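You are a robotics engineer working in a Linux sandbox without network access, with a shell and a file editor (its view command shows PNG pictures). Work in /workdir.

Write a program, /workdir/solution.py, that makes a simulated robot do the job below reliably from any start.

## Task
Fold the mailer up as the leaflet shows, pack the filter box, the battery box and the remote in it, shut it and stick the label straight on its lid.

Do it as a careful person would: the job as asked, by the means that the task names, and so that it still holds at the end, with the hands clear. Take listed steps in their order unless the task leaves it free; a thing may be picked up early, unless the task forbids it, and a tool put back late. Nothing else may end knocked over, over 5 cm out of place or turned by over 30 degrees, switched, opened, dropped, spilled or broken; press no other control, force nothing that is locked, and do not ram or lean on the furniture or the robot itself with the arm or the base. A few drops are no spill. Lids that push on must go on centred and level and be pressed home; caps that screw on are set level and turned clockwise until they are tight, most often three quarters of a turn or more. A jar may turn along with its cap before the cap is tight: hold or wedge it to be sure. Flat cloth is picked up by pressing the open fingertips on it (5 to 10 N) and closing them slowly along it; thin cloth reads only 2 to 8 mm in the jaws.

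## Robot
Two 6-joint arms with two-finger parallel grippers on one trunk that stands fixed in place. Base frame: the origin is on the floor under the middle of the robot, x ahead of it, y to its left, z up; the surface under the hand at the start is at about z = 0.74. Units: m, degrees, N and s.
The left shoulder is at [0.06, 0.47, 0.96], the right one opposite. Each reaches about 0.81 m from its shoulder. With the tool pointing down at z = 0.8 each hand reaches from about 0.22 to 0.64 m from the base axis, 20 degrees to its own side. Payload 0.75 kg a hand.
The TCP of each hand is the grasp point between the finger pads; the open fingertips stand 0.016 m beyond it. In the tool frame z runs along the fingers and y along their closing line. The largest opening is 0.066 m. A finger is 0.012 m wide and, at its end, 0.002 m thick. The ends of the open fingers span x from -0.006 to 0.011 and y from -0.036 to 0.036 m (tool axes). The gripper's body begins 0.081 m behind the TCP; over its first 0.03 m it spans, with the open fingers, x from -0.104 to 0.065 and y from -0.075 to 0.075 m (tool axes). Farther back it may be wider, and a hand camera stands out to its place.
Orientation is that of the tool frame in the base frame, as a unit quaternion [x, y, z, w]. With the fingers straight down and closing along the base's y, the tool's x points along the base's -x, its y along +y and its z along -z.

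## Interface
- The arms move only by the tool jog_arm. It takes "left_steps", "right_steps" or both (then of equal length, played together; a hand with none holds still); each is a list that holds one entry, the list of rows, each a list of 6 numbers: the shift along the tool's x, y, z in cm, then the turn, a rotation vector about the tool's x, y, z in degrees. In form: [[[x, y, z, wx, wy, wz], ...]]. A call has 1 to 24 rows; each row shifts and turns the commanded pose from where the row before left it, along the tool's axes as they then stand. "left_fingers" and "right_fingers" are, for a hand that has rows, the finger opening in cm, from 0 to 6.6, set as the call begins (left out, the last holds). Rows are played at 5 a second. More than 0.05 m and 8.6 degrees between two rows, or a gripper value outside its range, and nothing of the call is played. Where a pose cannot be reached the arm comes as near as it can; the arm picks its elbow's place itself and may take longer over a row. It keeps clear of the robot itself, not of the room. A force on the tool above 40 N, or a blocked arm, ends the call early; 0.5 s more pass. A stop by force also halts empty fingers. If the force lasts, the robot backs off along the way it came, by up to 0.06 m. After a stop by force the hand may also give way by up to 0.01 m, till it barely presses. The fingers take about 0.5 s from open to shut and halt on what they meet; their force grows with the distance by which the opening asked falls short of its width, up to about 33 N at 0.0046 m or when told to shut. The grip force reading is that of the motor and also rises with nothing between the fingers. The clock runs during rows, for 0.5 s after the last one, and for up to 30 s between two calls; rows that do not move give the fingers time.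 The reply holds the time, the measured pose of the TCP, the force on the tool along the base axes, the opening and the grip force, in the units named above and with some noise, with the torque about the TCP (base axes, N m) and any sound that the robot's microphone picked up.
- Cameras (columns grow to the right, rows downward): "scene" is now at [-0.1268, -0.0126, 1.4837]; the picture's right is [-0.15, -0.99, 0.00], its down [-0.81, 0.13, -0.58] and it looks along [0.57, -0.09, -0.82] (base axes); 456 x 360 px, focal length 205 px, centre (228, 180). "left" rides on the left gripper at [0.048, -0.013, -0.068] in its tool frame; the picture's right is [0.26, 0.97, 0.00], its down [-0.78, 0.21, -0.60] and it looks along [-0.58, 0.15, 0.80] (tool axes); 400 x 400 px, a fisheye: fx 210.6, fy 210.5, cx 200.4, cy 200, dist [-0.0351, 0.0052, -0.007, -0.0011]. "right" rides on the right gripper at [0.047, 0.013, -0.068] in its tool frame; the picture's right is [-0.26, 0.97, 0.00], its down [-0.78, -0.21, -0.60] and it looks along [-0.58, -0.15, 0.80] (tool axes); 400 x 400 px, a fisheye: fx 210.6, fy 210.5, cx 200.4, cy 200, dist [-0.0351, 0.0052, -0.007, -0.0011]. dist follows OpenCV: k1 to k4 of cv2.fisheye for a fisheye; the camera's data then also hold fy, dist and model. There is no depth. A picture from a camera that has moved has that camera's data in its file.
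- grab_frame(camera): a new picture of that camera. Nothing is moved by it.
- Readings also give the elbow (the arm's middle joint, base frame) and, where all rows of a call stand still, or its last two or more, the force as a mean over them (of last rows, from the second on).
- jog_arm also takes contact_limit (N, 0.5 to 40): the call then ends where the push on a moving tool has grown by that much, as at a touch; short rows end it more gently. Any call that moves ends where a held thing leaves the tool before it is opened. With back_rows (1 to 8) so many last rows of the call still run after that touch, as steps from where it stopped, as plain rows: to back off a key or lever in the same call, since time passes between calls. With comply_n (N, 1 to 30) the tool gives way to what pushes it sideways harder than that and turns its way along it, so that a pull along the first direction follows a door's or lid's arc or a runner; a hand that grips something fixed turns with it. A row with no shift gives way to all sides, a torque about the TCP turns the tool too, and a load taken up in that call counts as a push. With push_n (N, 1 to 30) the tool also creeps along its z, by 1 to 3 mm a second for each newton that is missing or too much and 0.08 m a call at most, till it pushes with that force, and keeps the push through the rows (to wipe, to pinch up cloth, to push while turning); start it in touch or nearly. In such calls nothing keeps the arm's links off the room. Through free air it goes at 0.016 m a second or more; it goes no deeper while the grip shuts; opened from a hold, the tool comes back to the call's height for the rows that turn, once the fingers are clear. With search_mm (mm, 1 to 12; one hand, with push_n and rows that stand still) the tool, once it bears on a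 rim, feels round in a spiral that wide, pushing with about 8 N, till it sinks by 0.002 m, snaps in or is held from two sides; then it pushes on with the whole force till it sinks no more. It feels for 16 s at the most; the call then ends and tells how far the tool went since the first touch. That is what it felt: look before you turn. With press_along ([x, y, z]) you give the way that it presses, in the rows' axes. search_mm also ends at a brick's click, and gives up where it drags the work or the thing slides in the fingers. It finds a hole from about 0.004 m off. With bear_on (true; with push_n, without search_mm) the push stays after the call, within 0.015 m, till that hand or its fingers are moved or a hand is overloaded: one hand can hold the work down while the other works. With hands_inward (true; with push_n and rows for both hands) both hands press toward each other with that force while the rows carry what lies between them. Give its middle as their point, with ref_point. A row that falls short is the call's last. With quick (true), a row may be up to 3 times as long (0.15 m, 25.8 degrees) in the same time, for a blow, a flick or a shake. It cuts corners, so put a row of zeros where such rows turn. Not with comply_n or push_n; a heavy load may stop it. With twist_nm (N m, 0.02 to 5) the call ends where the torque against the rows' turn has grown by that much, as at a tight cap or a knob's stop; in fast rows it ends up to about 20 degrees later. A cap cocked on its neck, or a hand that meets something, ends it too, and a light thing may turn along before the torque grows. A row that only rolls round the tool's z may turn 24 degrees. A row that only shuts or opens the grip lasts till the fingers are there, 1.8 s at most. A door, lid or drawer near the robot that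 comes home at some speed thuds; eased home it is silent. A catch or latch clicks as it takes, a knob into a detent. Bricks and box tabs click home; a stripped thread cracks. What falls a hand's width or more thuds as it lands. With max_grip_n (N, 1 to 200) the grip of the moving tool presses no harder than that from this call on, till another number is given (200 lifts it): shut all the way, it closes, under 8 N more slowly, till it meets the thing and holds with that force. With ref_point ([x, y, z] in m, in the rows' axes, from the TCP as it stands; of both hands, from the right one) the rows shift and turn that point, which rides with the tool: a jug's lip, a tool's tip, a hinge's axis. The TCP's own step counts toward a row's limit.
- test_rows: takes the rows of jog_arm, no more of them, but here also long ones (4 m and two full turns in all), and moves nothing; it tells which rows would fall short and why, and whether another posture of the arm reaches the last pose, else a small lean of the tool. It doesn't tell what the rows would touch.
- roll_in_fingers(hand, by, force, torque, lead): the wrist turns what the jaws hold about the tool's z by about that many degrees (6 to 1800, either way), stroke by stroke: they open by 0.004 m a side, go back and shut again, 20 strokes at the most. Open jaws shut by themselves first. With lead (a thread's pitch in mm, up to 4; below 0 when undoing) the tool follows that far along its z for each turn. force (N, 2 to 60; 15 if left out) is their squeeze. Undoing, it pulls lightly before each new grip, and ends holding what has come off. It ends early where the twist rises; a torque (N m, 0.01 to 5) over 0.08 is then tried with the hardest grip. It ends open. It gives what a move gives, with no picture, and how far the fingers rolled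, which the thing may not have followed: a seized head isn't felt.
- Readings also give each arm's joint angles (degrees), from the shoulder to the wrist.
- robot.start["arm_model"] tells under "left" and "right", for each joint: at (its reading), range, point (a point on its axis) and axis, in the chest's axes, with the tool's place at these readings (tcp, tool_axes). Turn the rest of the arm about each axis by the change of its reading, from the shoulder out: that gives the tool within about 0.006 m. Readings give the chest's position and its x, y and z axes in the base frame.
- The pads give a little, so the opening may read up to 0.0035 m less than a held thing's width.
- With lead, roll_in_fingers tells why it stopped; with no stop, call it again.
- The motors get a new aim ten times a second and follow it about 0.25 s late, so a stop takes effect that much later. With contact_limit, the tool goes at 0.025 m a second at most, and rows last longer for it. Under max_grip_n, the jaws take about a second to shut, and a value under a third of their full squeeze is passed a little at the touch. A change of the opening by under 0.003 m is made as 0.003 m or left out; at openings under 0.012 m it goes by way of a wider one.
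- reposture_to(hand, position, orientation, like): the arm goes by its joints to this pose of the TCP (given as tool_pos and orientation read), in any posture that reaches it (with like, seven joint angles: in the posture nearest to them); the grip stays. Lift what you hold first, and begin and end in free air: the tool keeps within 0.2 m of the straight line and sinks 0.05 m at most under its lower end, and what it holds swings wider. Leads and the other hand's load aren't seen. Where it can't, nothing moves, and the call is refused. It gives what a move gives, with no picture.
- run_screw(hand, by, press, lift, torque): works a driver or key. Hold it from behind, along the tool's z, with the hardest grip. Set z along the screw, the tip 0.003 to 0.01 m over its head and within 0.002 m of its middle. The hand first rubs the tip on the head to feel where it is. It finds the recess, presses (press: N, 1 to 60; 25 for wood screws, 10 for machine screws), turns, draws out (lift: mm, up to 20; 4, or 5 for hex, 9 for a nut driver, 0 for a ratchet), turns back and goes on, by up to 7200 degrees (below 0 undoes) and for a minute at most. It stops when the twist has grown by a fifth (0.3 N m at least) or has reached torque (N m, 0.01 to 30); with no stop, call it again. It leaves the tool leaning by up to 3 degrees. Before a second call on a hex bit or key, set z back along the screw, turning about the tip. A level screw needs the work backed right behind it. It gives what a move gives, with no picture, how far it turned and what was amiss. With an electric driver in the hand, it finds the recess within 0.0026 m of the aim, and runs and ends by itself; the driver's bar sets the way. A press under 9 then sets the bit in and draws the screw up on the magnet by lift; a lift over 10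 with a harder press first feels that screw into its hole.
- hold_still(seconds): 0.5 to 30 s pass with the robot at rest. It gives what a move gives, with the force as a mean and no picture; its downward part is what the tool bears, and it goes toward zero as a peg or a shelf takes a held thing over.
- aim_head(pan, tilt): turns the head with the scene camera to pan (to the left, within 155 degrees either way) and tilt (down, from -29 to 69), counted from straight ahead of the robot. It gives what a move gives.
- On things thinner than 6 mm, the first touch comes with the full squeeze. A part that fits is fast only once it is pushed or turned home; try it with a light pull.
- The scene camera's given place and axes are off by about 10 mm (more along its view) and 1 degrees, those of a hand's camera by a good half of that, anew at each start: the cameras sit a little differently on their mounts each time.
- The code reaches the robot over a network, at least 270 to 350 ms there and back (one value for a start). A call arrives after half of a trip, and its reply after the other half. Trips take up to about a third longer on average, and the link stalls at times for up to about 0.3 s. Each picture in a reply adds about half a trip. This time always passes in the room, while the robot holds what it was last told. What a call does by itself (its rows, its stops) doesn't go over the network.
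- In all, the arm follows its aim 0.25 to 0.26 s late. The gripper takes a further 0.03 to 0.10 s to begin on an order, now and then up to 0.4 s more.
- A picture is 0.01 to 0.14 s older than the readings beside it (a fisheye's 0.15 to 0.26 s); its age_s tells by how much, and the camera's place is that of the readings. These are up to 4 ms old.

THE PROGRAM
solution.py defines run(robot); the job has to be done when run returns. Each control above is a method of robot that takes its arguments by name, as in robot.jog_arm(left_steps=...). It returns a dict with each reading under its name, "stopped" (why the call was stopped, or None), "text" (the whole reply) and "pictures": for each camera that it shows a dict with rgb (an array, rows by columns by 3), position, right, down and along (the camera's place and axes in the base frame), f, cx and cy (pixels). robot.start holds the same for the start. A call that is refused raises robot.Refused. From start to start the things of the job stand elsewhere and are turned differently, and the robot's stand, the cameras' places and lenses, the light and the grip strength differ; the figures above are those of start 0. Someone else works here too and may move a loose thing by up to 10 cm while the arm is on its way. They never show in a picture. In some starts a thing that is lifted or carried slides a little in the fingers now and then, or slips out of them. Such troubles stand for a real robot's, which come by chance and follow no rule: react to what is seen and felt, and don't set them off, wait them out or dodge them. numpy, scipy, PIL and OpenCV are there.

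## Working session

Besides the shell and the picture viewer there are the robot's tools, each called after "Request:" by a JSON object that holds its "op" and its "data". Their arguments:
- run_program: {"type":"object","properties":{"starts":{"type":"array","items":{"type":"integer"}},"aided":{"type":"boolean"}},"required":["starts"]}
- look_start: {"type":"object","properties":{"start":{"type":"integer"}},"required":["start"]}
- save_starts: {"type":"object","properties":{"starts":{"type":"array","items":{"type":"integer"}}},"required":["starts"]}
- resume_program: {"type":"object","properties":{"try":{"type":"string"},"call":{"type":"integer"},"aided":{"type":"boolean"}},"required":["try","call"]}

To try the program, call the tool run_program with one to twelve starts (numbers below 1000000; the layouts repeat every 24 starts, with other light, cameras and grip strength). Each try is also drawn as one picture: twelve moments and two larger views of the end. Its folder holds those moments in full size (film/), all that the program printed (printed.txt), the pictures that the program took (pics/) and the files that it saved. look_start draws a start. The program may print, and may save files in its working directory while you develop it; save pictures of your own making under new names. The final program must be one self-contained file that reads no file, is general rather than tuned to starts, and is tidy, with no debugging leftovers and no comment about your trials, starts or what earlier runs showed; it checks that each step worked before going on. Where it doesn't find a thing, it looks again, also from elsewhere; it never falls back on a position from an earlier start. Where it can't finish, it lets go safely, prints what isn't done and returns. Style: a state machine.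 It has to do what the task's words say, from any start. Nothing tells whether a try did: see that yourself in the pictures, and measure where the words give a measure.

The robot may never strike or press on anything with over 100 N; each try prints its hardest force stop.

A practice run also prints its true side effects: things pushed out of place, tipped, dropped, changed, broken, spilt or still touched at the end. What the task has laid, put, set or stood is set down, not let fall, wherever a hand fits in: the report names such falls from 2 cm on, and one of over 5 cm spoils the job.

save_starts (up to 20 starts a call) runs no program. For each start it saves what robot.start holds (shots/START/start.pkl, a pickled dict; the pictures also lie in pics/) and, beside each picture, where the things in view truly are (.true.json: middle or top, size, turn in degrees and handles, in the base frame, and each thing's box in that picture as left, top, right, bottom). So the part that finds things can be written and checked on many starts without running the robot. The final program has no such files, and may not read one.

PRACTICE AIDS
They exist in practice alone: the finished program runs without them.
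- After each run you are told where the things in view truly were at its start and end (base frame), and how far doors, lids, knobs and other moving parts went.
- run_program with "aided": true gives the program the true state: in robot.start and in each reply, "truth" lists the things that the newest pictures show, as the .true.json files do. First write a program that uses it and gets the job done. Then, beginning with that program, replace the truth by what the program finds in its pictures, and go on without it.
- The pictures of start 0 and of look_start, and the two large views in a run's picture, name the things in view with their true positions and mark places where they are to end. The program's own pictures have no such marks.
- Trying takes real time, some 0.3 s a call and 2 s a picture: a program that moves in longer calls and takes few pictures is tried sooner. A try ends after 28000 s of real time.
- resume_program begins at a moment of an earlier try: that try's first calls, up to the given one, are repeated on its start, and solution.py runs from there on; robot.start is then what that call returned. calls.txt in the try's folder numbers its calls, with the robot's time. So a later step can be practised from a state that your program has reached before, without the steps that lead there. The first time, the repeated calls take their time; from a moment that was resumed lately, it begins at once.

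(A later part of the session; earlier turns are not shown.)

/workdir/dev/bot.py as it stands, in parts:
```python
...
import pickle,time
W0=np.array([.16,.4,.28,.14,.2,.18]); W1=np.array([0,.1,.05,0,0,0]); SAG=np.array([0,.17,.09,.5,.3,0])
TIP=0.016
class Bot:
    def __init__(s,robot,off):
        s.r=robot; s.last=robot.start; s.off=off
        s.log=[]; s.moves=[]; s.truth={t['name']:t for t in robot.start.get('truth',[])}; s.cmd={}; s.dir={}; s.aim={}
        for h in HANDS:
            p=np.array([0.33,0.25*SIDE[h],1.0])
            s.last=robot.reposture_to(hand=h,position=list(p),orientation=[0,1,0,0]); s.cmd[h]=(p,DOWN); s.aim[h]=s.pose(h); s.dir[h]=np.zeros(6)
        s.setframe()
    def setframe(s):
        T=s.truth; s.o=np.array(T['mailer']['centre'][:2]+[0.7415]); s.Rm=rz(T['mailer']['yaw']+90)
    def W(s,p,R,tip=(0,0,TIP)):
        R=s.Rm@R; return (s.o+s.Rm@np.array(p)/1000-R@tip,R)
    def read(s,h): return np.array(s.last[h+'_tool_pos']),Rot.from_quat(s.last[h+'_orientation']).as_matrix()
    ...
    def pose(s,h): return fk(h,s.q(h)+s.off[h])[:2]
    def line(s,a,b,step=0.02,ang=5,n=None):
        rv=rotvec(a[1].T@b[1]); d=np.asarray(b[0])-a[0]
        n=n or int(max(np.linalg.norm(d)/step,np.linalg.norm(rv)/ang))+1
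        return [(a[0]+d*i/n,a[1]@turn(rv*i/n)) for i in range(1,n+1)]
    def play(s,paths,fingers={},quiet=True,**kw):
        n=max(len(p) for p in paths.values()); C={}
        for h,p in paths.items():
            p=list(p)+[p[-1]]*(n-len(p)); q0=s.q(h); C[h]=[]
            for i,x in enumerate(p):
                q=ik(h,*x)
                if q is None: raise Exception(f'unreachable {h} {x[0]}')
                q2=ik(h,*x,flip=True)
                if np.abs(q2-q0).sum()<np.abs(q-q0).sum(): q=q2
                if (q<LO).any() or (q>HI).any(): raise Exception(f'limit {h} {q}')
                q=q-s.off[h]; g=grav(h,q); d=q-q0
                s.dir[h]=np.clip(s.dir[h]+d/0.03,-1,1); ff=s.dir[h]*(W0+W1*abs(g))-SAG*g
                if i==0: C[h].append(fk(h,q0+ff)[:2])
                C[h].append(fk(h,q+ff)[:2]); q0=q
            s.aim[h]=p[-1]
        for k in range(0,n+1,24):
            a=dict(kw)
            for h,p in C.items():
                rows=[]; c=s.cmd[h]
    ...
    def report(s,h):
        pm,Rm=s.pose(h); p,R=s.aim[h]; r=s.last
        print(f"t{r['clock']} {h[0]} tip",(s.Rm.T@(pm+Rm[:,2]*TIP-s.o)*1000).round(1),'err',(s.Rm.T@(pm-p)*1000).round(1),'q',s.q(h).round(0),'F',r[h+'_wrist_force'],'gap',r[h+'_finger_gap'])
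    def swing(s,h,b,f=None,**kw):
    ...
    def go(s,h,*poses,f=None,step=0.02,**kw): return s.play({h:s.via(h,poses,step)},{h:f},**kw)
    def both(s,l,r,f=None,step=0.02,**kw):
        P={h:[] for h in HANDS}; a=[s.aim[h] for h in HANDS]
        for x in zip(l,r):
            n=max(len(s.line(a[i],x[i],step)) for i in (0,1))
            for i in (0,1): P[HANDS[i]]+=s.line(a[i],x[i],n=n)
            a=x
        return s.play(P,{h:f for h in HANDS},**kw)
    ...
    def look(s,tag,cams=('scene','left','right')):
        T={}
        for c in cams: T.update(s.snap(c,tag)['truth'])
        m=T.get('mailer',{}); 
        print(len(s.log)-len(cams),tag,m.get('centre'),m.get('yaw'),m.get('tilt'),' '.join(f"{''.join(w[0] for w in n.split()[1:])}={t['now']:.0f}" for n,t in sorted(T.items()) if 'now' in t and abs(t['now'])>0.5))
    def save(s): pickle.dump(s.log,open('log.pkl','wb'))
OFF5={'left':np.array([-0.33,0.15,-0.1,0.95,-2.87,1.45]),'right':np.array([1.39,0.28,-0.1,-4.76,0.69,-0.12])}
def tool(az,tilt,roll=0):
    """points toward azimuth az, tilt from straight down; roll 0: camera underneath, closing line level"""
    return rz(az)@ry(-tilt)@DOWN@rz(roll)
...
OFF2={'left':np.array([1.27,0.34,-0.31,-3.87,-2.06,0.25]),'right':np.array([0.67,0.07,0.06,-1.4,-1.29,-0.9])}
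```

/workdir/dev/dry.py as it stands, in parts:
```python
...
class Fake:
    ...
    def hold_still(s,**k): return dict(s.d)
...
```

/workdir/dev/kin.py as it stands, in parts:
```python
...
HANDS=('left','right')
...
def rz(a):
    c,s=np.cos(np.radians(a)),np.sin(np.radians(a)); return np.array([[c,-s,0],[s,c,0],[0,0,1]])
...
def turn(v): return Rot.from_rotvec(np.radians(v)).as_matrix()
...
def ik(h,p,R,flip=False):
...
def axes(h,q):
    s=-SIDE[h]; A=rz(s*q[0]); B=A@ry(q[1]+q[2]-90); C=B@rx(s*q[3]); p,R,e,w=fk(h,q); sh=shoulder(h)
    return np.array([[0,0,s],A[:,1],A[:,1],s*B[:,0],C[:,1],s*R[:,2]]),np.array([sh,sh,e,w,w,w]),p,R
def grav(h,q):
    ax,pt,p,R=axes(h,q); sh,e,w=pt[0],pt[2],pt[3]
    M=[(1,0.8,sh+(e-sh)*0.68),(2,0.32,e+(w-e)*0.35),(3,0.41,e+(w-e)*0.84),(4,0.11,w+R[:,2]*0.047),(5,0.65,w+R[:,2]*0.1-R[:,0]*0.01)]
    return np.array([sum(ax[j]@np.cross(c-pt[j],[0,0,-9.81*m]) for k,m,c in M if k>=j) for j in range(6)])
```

```bash
cd /workdir; python3 - <<'EOF'
s=open('/workdir/dev/bot.py').read()
s=s.replace("SAG=np.array([0,.17,.09,.5,.3,0])","SAG=np.array([.3,.17,.10,.5,.3,.5])\nZ3=np.zeros(3)\ndef cs(u): return np.cos(np.radians(u))\ndef sn(u): return np.sin(np.radians(u))\ndef Fo(a): return a[2] if len(a)>2 else Z3")
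s=s.replace("""    def W(s,p,R,tip=(0,0,TIP)):
        R=s.Rm@R; return (s.o+s.Rm@np.array(p)/1000-R@tip,R)""","""    def W(s,p,R,tip=(0.003,0,TIP),F=Z3):
        R=s.Rm@R; return (s.o+s.Rm@np.array(p)/1000-R@tip,R,s.Rm@F)""")
s=s.replace("return [(a[0]+d*i/n,a[1]@turn(rv*i/n)) for","return [(a[0]+d*i/n,a[1]@turn(rv*i/n),Fo(a)+(Fo(b)-Fo(a))*i/n) for")
s=s.replace("np.linalg.norm(rv)/ang))+1","np.linalg.norm(rv)/ang,np.linalg.norm(Fo(a)-Fo(b))/3))+1")
s=s.replace("q=ik(h,*x)","q=ik(h,*x[:2])").replace("ik(h,*x,flip","ik(h,*x[:2],flip").replace("ik(h,*b","ik(h,*b[:2]")
s=s.replace("g=grav(h,q); d=q-q0","ax,pt,pp,RR=axes(h,q); tau=np.cross(ax,pp+RR[:,2]*TIP-pt)@Fo(x); g=grav(h,q)-tau; d=q-q0+0.05*(tau-s.tau[h]); s.tau[h]=tau")
s=s.replace("s.aim={}","s.aim={}; s.tau={h:np.zeros(6) for h in HANDS}").replace("p,R=s.aim[h];","p,R=s.aim[h][:2];")
s=s.replace("    def save(s)","""    def drag(b,x,y,a):
        W=b.W; a0=np.degrees(np.arctan2(b.Rm[1,0],b.Rm[0,0]))
        L=tool(-70,20,-90); R=tool(70,20,90); F=(0,0,-5)
        b.swing('left',W([0,95,60],L),f=0); b.swing('right',W([0,-95,60],R),f=0)
        b.both([W([0,95,10],L)],[W([0,-95,10],R)]); b.both([W([0,95,2],L),W([0,95,2],L,F=F)],[W([0,-95,2],R),W([0,-95,2],R,F=F)],step=0.004,quiet=False)
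        o0=b.o.copy(); l=[];r=[]
        for t in np.linspace(0,1,8)[1:]:
            b.o=o0+(np.array([x,y,0.7415])-o0)*t; b.Rm=rz(a0+(a-a0)*t); l.append(W([0,95,2],L,F=F)); r.append(W([0,-95,2],R,F=F))
        b.both(l,r,step=0.005,quiet=False)
        b.both([W([0,95,2],L),W([0,95,60],L)],[W([0,-95,2],R),W([0,-95,60],R)]); b.look('dragged'); b.setframe()
    def save(s)""")
open('/workdir/dev/bot.py','w').write(s)
EOF
cat > solution.py <<'EOF'
import sys; sys.path.insert(0,'/workdir/dev')
from bot import *
def run(robot):
    b=Bot(robot,OFF2); W=b.W
    try:
        b.drag(0.39,0,0)
        L=tool(-70,30,-90)
        b.go('left',W([-76,60,15],L));b.go('left',W([-76,60,2],L),W([-76,60,2],L,F=(0,0,-10)),step=0.005,quiet=False); b.look('hold'); b.setframe()
        S=tool(90,30,90); t=(0.003,0.002,TIP)
        b.swing('right',W([-76,-145,25],S,t),f=0); b.go('right',W([-76,-138,0.5],S,t),step=0.006,quiet=False)
        arc=lambda u,r,f=0: W([-76,-85-r*cs(u),r*sn(u)],S,t,F=(0,f*cs(u),-f*sn(u)))
        b.go('right',arc(0,47),arc(0,47,6),step=0.003,quiet=False)
        for u in (5,10,20,30,40):
            b.go('right',arc(u-4,47,6),arc(u,47,6),step=0.003,quiet=False); b.look(f'lift{u}',['right'])
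        b.go('right',arc(40,60),step=0.005); b.look('rel',['right'])
        b.go('right',arc(2,60),arc(4,40),step=0.005)
        for a in (45,90,120,150):
            b.go('right',*[arc(u,30) for u in range(15,a+1,15)],step=0.006,quiet=False); b.look(f'ear{a}',['right'])
            b.go('right',*[arc(u,30) for u in range(a,14,-15)],step=0.01); b.look('rel',['right'])
        robot.hold_still(seconds=20); b.look('wait',['right'])
    finally: b.save()
EOF
python3 dev/dry.py 2
```

```text
['dry.py:26', 'solution.py:8', 'bot.py:85', 'bot.py:39'] Exception('limit left [ 70.084  31.83  115.677 -68.262  11.165 176.347]')
```

Request:
{"op": "run_program", "data": {"starts": [2], "aided": true}}

```text
start 2: the program ran to its end; ended at 102 s after 50 calls; force stops 0; side effects: spares mailer front is still touched; picture: runs/013_start2/film.png
truly, at the start (base frame, m): mailer middle [0.347, 0.01, 0.741], turned -69.0 degrees; filter box middle [0.444, 0.343, 0.756], turned 108.0 degrees; mailer inside top [0.351, 0.011, 0.743], turned -69.0 degrees; battery box middle [0.368, 0.319, 0.756], turned 115.0 degrees; remote middle [0.518, 0.367, 0.756], turned 102.0 degrees; label middle [0.389, -0.322, 0.815], turned -76.0 degrees; order board middle [0.449, 0.345, 0.744], turned 108.0 degrees; mailer left lid wing middle [0.465, 0.162, 0.741], turned to 0.0 degrees (shut 90.0, open 0.0); mailer left back ear middle [0.385, 0.139, 0.741], turned to 0.0 degrees (shut 90.0, open 0.0); mailer front wall middle [0.27, -0.02, 0.741], turned to 0.0 degrees (shut 90.0, open 0.0); mailer left inner wall middle [0.28, 0.186, 0.741], turned to -0.0 degrees (shut 90.0, open 0.0); mailer left front ear middle [0.233, 0.081, 0.741], turned to -0.0 degrees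 (shut 90.0, open 0.0); mailer left wall top middle [0.292, 0.154, 0.741], turned to -0.0 degrees (shut 90.0, open 0.0); mailer right front ear middle [0.309, -0.12, 0.741], turned to -0.0 degrees (shut 90.0, open 0.0); mailer left outer wall middle [0.304, 0.122, 0.741], turned to -0.0 degrees (shut 90.0, open 0.0); mailer right outer wall middle [0.39, -0.102, 0.741], turned to -0.0 degrees (shut 90.0, open 0.0)
truly, at the end (base frame, m): mailer middle [0.387, 0.008, 0.742], turned -84.0 degrees; filter box middle [0.444, 0.343, 0.756], turned 108.0 degrees; mailer inside top [0.391, 0.008, 0.743], turned -84.0 degrees; battery box middle [0.368, 0.319, 0.756], turned 115.0 degrees; remote middle [0.518, 0.367, 0.756], turned 102.0 degrees; label middle [0.389, -0.322, 0.815], turned -76.0 degrees; mailer right front ear middle [0.316, -0.107, 0.742], turned to 0.8 degrees (shut 90.0, open 0.0); mailer left front ear middle [0.295, 0.107, 0.742], turned to 0.0 degrees (shut 90.0, open 0.0); mailer front wall middle [0.304, 0.0, 0.741], turned to -0.0 degrees (shut 90.0, open 0.0); mailer right outer wall middle [0.398, -0.111, 0.742], turned to 0.0 degrees (shut 90.0, open 0.0); mailer right wall top middle [0.402, -0.146, 0.742], turned to 0.0 degrees (shut 90.0, open 0.0); mailer right inner wall middle [0.405, -0.18, 0.742], turned to -0.0 degrees (shut 90.0, open 0.0); mailer left outer wall middle [0.375, 0.127, 0.742], turned to 0.0 degrees (shut 90.0, open 0.0); mailer left wall top middle [0.372, 0.162, 0.742], turned to 0.0 degrees (shut 90.0, open 0.0); mailer left inner wall middle [0.368, 0.196, 0.742], turned to -0.0 degrees (shut 90.0, open 0.0); mailer right back ear middle [0.478, -0.091, 0.742], turned to 0.0 degrees (shut 90.0, open 0.0)
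truly, parts that move: mailer left lid wing turns from 90 (shut) to 0 (open) degrees: 0 at the start, 0 to 0 on the way, 0 at the end; mailer left back ear turns from 90 (shut) to 0 (open) degrees: 0 at the start, 0 to 0 on the way, 0 at the end; mailer front wall turns from 90 (shut) to 0 (open) degrees: 0 at the start, 0 to 0 on the way, -0 at the end; mailer left inner wall turns from 90 (shut) to 0 (open) degrees: -0 at the start, -0 to -0 on the way, -0 at the end; mailer left front ear turns from 90 (shut) to 0 (open) degrees: -0 at the start, -0 to -0 on the way, 0 at the end; mailer left wall top turns from 90 (shut) to 0 (open) degrees: -0 at the start, -0 to -0 on the way, 0 at the end; mailer right front ear turns from 90 (shut) to 0 (open) degrees: -0 at the start, -0 to 0.8 on the way, 0.8 at the end; mailer left outer wall turns from 90 (shut) to 0 (open) degrees: -0 at the start, -0 to -0 on the way, 0 at the end
8. 106.] F [4.5, -5.5, 7.6] gap 0.0
t14.5 r tip [  2.4 -95.2   2.1] err [-0.4  0.8  0.1] q [44. 40. 94. 27. 36. 24.] F [2.1, 3.9, 7.1] gap 0.0
t19.7 l tip [ 0.5 96.1  1.8] err [-2.2  0.1 -0.2] q [ 43.  36. 101.  24.  29.  48.] F [-11.9, 9.4, 7.5] gap 0.0
t19.7 r tip [  2.3 -96.1   1.9] err [-0.4 -0.1 -0.1] q [ 44.  37. 100.  21.  28.  49.] F [11.1, 9.5, -3.2] gap 0.0
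0 dragged [0.385, -0.001, 0.742] -86.0 0 
t27.7 l tip [-73.4  60.7   2.2] err [-0.2 -0.3  0.2] q [ 56.  32. 114.  55.   8.  31.] F [2.4, -2.3, 6.9] gap 0.0
3 hold [0.385, -0.001, 0.742] -86.0 0 
t34.1 r tip [ -74.1 -140.6   -0.7] err [-1.  -0.9 -0.2] q [ 38.  30. 121.  69.  28. -26.] F [-8.9, -8.4, 10.2] gap 0.0
t36.1 r tip [ -71.5 -133.1    1.1] err [1.4 0.5 2.1] q [ 39.  30. 120.  69.  28. -25.] F [-2.5, -10.8, 1.5] gap 0.0
t37.8 r tip [ -76.1 -130.6    3.8] err [-3.   2.9  0.7] q [ 40.  29. 121.  68.  28. -23.] F [10.4, 6.8, -9.6] gap 0.0
6 lift5 [0.385, -0.001, 0.742] -86.0 0 
t39.9 r tip [ -74.3 -129.1    8.7] err [-1.3  3.8  1.4] q [ 39.  29. 120.  67.  28. -22.] F [-1.2, -0.8, -8.5] gap 0.0
7 lift10 [0.385, -0.001, 0.742] -86.0 0 
t42.2 r tip [ -75.6 -128.2   15. ] err [-2.5  2.7 -0.1] q [ 40.  28. 120.  65.  29. -20.] F [-3.0, -1.9, -7.5] gap 0.0
8 lift20 [0.385, -0.001, 0.742] -86.0 0 
t44.4 r tip [ -76.2 -126.2   20.7] err [-3.   1.2 -1.8] q [ 40.  27. 120.  62.  29. -16.] F [-1.7, -1.0, -8.4] gap 0.0
9 lift30 [0.385, -0.001, 0.742] -86.0 0 
t46.6 r tip [ -77.3 -122.5   26.3] err [-4.2  0.2 -2.9] q [ 41.  26. 120.  61.  29. -14.] F [-2.1, -1.5, -7.9] gap 0.0
10 lift40 [0.385, -0.001, 0.742] -86.0 0 
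11 rel [0.385, -0.001, 0.742] -86.0 0 
t55.3 r tip [ -73.6 -110.    19.2] err [-0.6 -2.  -1. ] q [ 42.  28. 117.  61.  28. -13.] F [-2.6, -2.3, -6.5] gap 0.0
12 ear45 [0.387, 0.008, 0.742] -84.0 0 rfe=1
13 rel [0.387, 0.008, 0.742] -84.0 0 rfe=1
t61.0 r tip [-74.8 -88.3  27.8] err [-1.7 -1.6 -1.2] q [ 45.  28. 114.  56.  29.  -5.] F [-8.7, -9.6, 5.1] gap 0.0
14 ear90 [0.387, 0.008, 0.742] -84.0 0 rfe=1
15 rel [0.387, 0.008, 0.742] -84.0 0 rfe=1
t68.1 r tip [-73.7 -73.6  23.1] err [-0.6 -1.8 -1.8] q [ 46.  30. 112.  55.  28.  -3.] F [-8.1, -9.6, 4.9] gap 0.0
16 ear120 [0.387, 0.008, 0.742] -84.0 0 rfe=1
17 rel [0.387, 0.008, 0.742] -84.0 0 rfe=1
t76.4 r tip [-72.8 -62.9  12.6] err [ 0.3 -2.1 -1.4] q [ 47.  33. 109.  56.  28.  -3.] F [-7.2, -9.4, 6.6] gap 0.0
18 ear150 [0.387, 0.008, 0.742] -84.0 0 rfe=1
19 rel [0.387, 0.008, 0.742] -84.0 0 rfe=1
20 wait [0.387, 0.008, 0.742] -84.0 0 rfe=1
```

```bash
cd /workdir; cat > solution.py <<'EOF'
import sys; sys.path.insert(0,'/workdir/dev')
from bot import *
def run(robot):
    b=Bot(robot,OFF2); W=b.W
    try:
        b.drag(0.39,0,-3)
        L=tool(-70,20,-90)
        b.go('left',W([-76,60,15],L));b.go('left',W([-76,60,2],L),W([-76,60,2],L,F=(0,0,-12)),step=0.005); b.look('hold'); b.setframe()
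        for tilt,f,push,top in [(10,0,5,12),(20,0,5,12),(0,0,5,12),(20,6.6,5,12),(50,6.6,5,12),(10,0,2,12),(20,6.6,5,40)]:
            print('---',tilt,f,push)
            S=tool(90,tilt,90); t=(0.003,-0.033 if f else 0.002,TIP); z0=-1.5+(2 if f else 4)*sn(tilt)
            arc=lambda u,r,f=0,d=0: W([-76,-85-r*cs(u),r*sn(u)+z0],S,t,F=(0,f*cs(u),-f*sn(u)-d))
            b.swing('right',W([-76,-145,25],S,t),f=f); b.go('right',arc(0,54),arc(0,53,0,2),arc(0,46,1,2),arc(0,46,push,2),step=0.004)
            for u in (4,8,12,20,30,40):
                if u>top: break
                b.go('right',arc(u-3,46,push),arc(u,46,push),step=0.003); p,R=b.pose('right'); print((b.Rm.T@(p+R@t-b.o)*1000).round(1),end=' '); b.look(f'lift{u}',['right'])
            if top<40: b.go('right',arc(0,46,push),arc(0,46,push,3),arc(0,54),W([-76,-145,15],S,t),W([-76,-122,15],S,t),W([-76,-122,0],S,t),W([-76,-122,15],S,t),step=0.005)
        b.go('right',arc(40,60),step=0.005); b.look('rel',['right'])
        b.go('right',arc(2,60),arc(2,40),step=0.005)
        for a in (45,90,120):
            b.go('right',*[arc(u,30) for u in range(15,a+1,15)],step=0.006); b.look(f'ear{a}',['right'])
            b.go('right',*[arc(u,30) for u in range(a,14,-15)],step=0.01); b.look('rel',['right'])
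        robot.hold_still(seconds=20); b.look('wait',['right'])
    finally: b.save()
EOF
sed -i 's/^def run(robot):/def run(robot):\n    sys.stdout=open("out.txt","w",buffering=1)/' solution.py; python3 dev/dry.py 2
```

```text
dry ok
```

Request:
{"op": "run_program", "data": {"starts": [2], "aided": true}}

```text
start 2: the program ran to its end; ended at 195 s after 101 calls; force stops 0; side effects: spares mailer front is still touched; spares mailer right front ear is still touched; picture: runs/014_start2/film.png
truly, at the start (base frame, m): mailer middle [0.347, 0.01, 0.741], turned -69.0 degrees; filter box middle [0.444, 0.343, 0.756], turned 108.0 degrees; mailer inside top [0.351, 0.011, 0.743], turned -69.0 degrees; battery box middle [0.368, 0.319, 0.756], turned 115.0 degrees; remote middle [0.518, 0.367, 0.756], turned 102.0 degrees; label middle [0.389, -0.322, 0.815], turned -76.0 degrees; order board middle [0.449, 0.345, 0.744], turned 108.0 degrees; mailer left lid wing middle [0.465, 0.162, 0.741], turned to 0.0 degrees (shut 90.0, open 0.0); mailer left back ear middle [0.385, 0.139, 0.741], turned to 0.0 degrees (shut 90.0, open 0.0); mailer front wall middle [0.27, -0.02, 0.741], turned to 0.0 degrees (shut 90.0, open 0.0); mailer left inner wall middle [0.28, 0.186, 0.741], turned to -0.0 degrees (shut 90.0, open 0.0); mailer left front ear middle [0.233, 0.081, 0.741], turned to -0.0 degrees (shut 90.0, open 0.0); mailer left wall top middle [0.292, 0.154, 0.741], turned to -0.0 degrees (shut 90.0, open 0.0); mailer right front ear middle [0.309, -0.12, 0.741], turned to -0.0 degrees (shut 90.0, open 0.0); mailer left outer wall middle [0.304, 0.122, 0.741], turned to -0.0 degrees (shut 90.0, open 0.0); mailer right outer wall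 middle [0.39, -0.102, 0.741], turned to -0.0 degrees (shut 90.0, open 0.0)
truly, at the end (base frame, m): mailer middle [0.388, 0.015, 0.742], turned -87.0 degrees; filter box middle [0.444, 0.343, 0.756], turned 108.0 degrees; mailer inside top [0.392, 0.015, 0.743], turned -87.0 degrees; battery box middle [0.368, 0.319, 0.756], turned 115.0 degrees; remote middle [0.518, 0.367, 0.756], turned 102.0 degrees; label middle [0.389, -0.322, 0.815], turned -76.0 degrees; mailer right front ear middle [0.311, -0.096, 0.742], turned to 0.9 degrees (shut 90.0, open 0.0); mailer left front ear middle [0.302, 0.119, 0.742], turned to 0.0 degrees (shut 90.0, open 0.0); mailer front wall middle [0.305, 0.012, 0.741], turned to -0.0 degrees (shut 90.0, open 0.0); mailer right outer wall middle [0.393, -0.105, 0.742], turned to 0.0 degrees (shut 90.0, open 0.0); mailer right wall top middle [0.395, -0.14, 0.742], turned to 0.0 degrees (shut 90.0, open 0.0); mailer left outer wall middle [0.383, 0.135, 0.741], turned to 0.0 degrees (shut 90.0, open 0.0); mailer right inner wall middle [0.396, -0.173, 0.742], turned to -0.0 degrees (shut 90.0, open 0.0); mailer left wall top middle [0.381, 0.17, 0.742], turned to 0.0 degrees (shut 90.0, open 0.0); mailer left inner wall middle [0.38, 0.204, 0.742], turned to 0.0 degrees (shut 90.0, open 0.0); mailer right back ear middle [0.474, -0.089, 0.742], turned to 0.0 degrees (shut 90.0, open 0.0)
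truly, parts that move: mailer left lid wing turns from 90 (shut) to 0 (open) degrees: 0 at the start, 0 to 0 on the way, 0 at the end; mailer left back ear turns from 90 (shut) to 0 (open) degrees: 0 at the start, 0 to 0 on the way, 0 at the end; mailer front wall turns from 90 (shut) to 0 (open) degrees: 0 at the start, 0 to 0 on the way, -0 at the end; mailer left inner wall turns from 90 (shut) to 0 (open) degrees: -0 at the start, -0 to -0 on the way, 0 at the end; mailer left front ear turns from 90 (shut) to 0 (open) degrees: -0 at the start, -0 to -0 on the way, 0 at the end; mailer left wall top turns from 90 (shut) to 0 (open) degrees: -0 at the start, -0 to -0 on the way, 0 at the end; mailer right front ear turns from 90 (shut) to 0 (open) degrees: -0 at the start, -0 to 13 on the way, 0.9 at the end; mailer left outer wall turns from 90 (shut) to 0 (open) degrees: -0 at the start, -0 to -0 on the way, 0 at the end
```

```bash
cd /workdir; tail -n +5 $(ls -d runs/* | tail -1)/out.txt | sed 's/\[0\.3[0-9]*, [-0-9.]*, 0.74[12]\]//'
```

```text
0 dragged  -89.0 0 
3 hold  -89.0 0 
--- 10 0 5
[ -76.3 -131.9    1.4] 6 lift4  -89.0 0 rfe=2
[ -76.3 -131.8    3.5] 7 lift8  -89.0 0 rfe=5
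[ -76.  -131.4    6.1] 8 lift12  -89.0 0 rfe=8
--- 20 0 5
[ -76.7 -131.3    0.8] 9 lift4  -89.0 0 rfe=1
[ -78.  -129.6    6.1] 10 lift8  -89.0 0 rfe=1
[ -76.7 -128.2    9.3] 11 lift12  -89.0 0 rfe=1
--- 0 0 5
[ -77.3 -131.4    1. ] 12 lift4  -89.0 0 rfe=2
[ -76.9 -131.2    3. ] 13 lift8  -89.0 0 rfe=4
[ -76.7 -130.9    5.8] 14 lift12  -89.0 0 rfe=7
--- 20 6.6 5
[ -77.7 -131.9    0.5] 15 lift4  -88.0 0 rfe=2
[ -77.6 -131.7    4.2] 16 lift8  -88.0 0 rfe=6
[ -77.1 -131.     7.3] 17 lift12  -88.0 0 rfe=10
--- 50 6.6 5
[ -77.  -131.     2.3] 18 lift4  -88.0 0 
[ -78.5 -128.3    7.1] 19 lift8  -88.0 0 
[ -79.3 -127.     9.9] 20 lift12  -88.0 0 
--- 10 0 2
[ -77.3 -131.1    1.7] 21 lift4  -88.0 0 rfe=2
[ -76.6 -129.9    6.3] 22 lift8  -88.0 0 rfe=1
[ -76.4 -129.     9.3] 23 lift12  -88.0 0 rfe=1
--- 20 6.6 5
[ -76.9 -131.5    0.7] 24 lift4  -88.0 0 rfe=1
[ -77.4 -131.4    3.7] 25 lift8  -88.0 0 rfe=5
[ -78.  -127.4    9.4] 26 lift12  -88.0 0 rfe=1
[ -77.1 -125.5   15.7] 27 lift20  -88.0 0 rfe=1
[ -78.5 -123.5   20.9] 28 lift30  -88.0 0 rfe=1
[ -79.2 -119.4   26.8] 29 lift40  -88.0 0 rfe=1
30 rel  -88.0 0 rfe=1
31 ear45  -88.0 0 rfe=13
32 rel  -88.0 0 rfe=4
33 ear90  -87.0 0 rfe=3
34 rel  -87.0 0 rfe=3
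35 ear120  -87.0 0 rfe=2
36 rel  -87.0 0 rfe=2
37 wait  -87.0 0 rfe=1
```

```bash
cd /workdir; ls; ls dev runs; wc -l dev/*.py solution.py
```

```text
dev
pics
runs
shots
solution.py
start0
tools
viz
dev:
__pycache__
armfit.py
bot.py
cam.py
carve.py
dry.py
fric.py
fric2.py
fric3.py
fric4.py
kin.py
outline0.py
outline1.py
show.py

runs:
002_start1
004_start5
005_start5
006_start11
006_start2
006_start5
007_start11
007_start5
008_start5
009_start2
010_start2
011_start2
012_start2
013_start2
014_start2
   33 dev/armfit.py
  119 dev/bot.py
   15 dev/cam.py
   20 dev/carve.py
   28 dev/dry.py
   15 dev/fric.py
   28 dev/fric2.py
   35 dev/fric3.py
   26 dev/fric4.py
   46 dev/kin.py
   47 dev/outline0.py
   50 dev/outline1.py
   17 dev/show.py
   25 solution.py
  504 total
```

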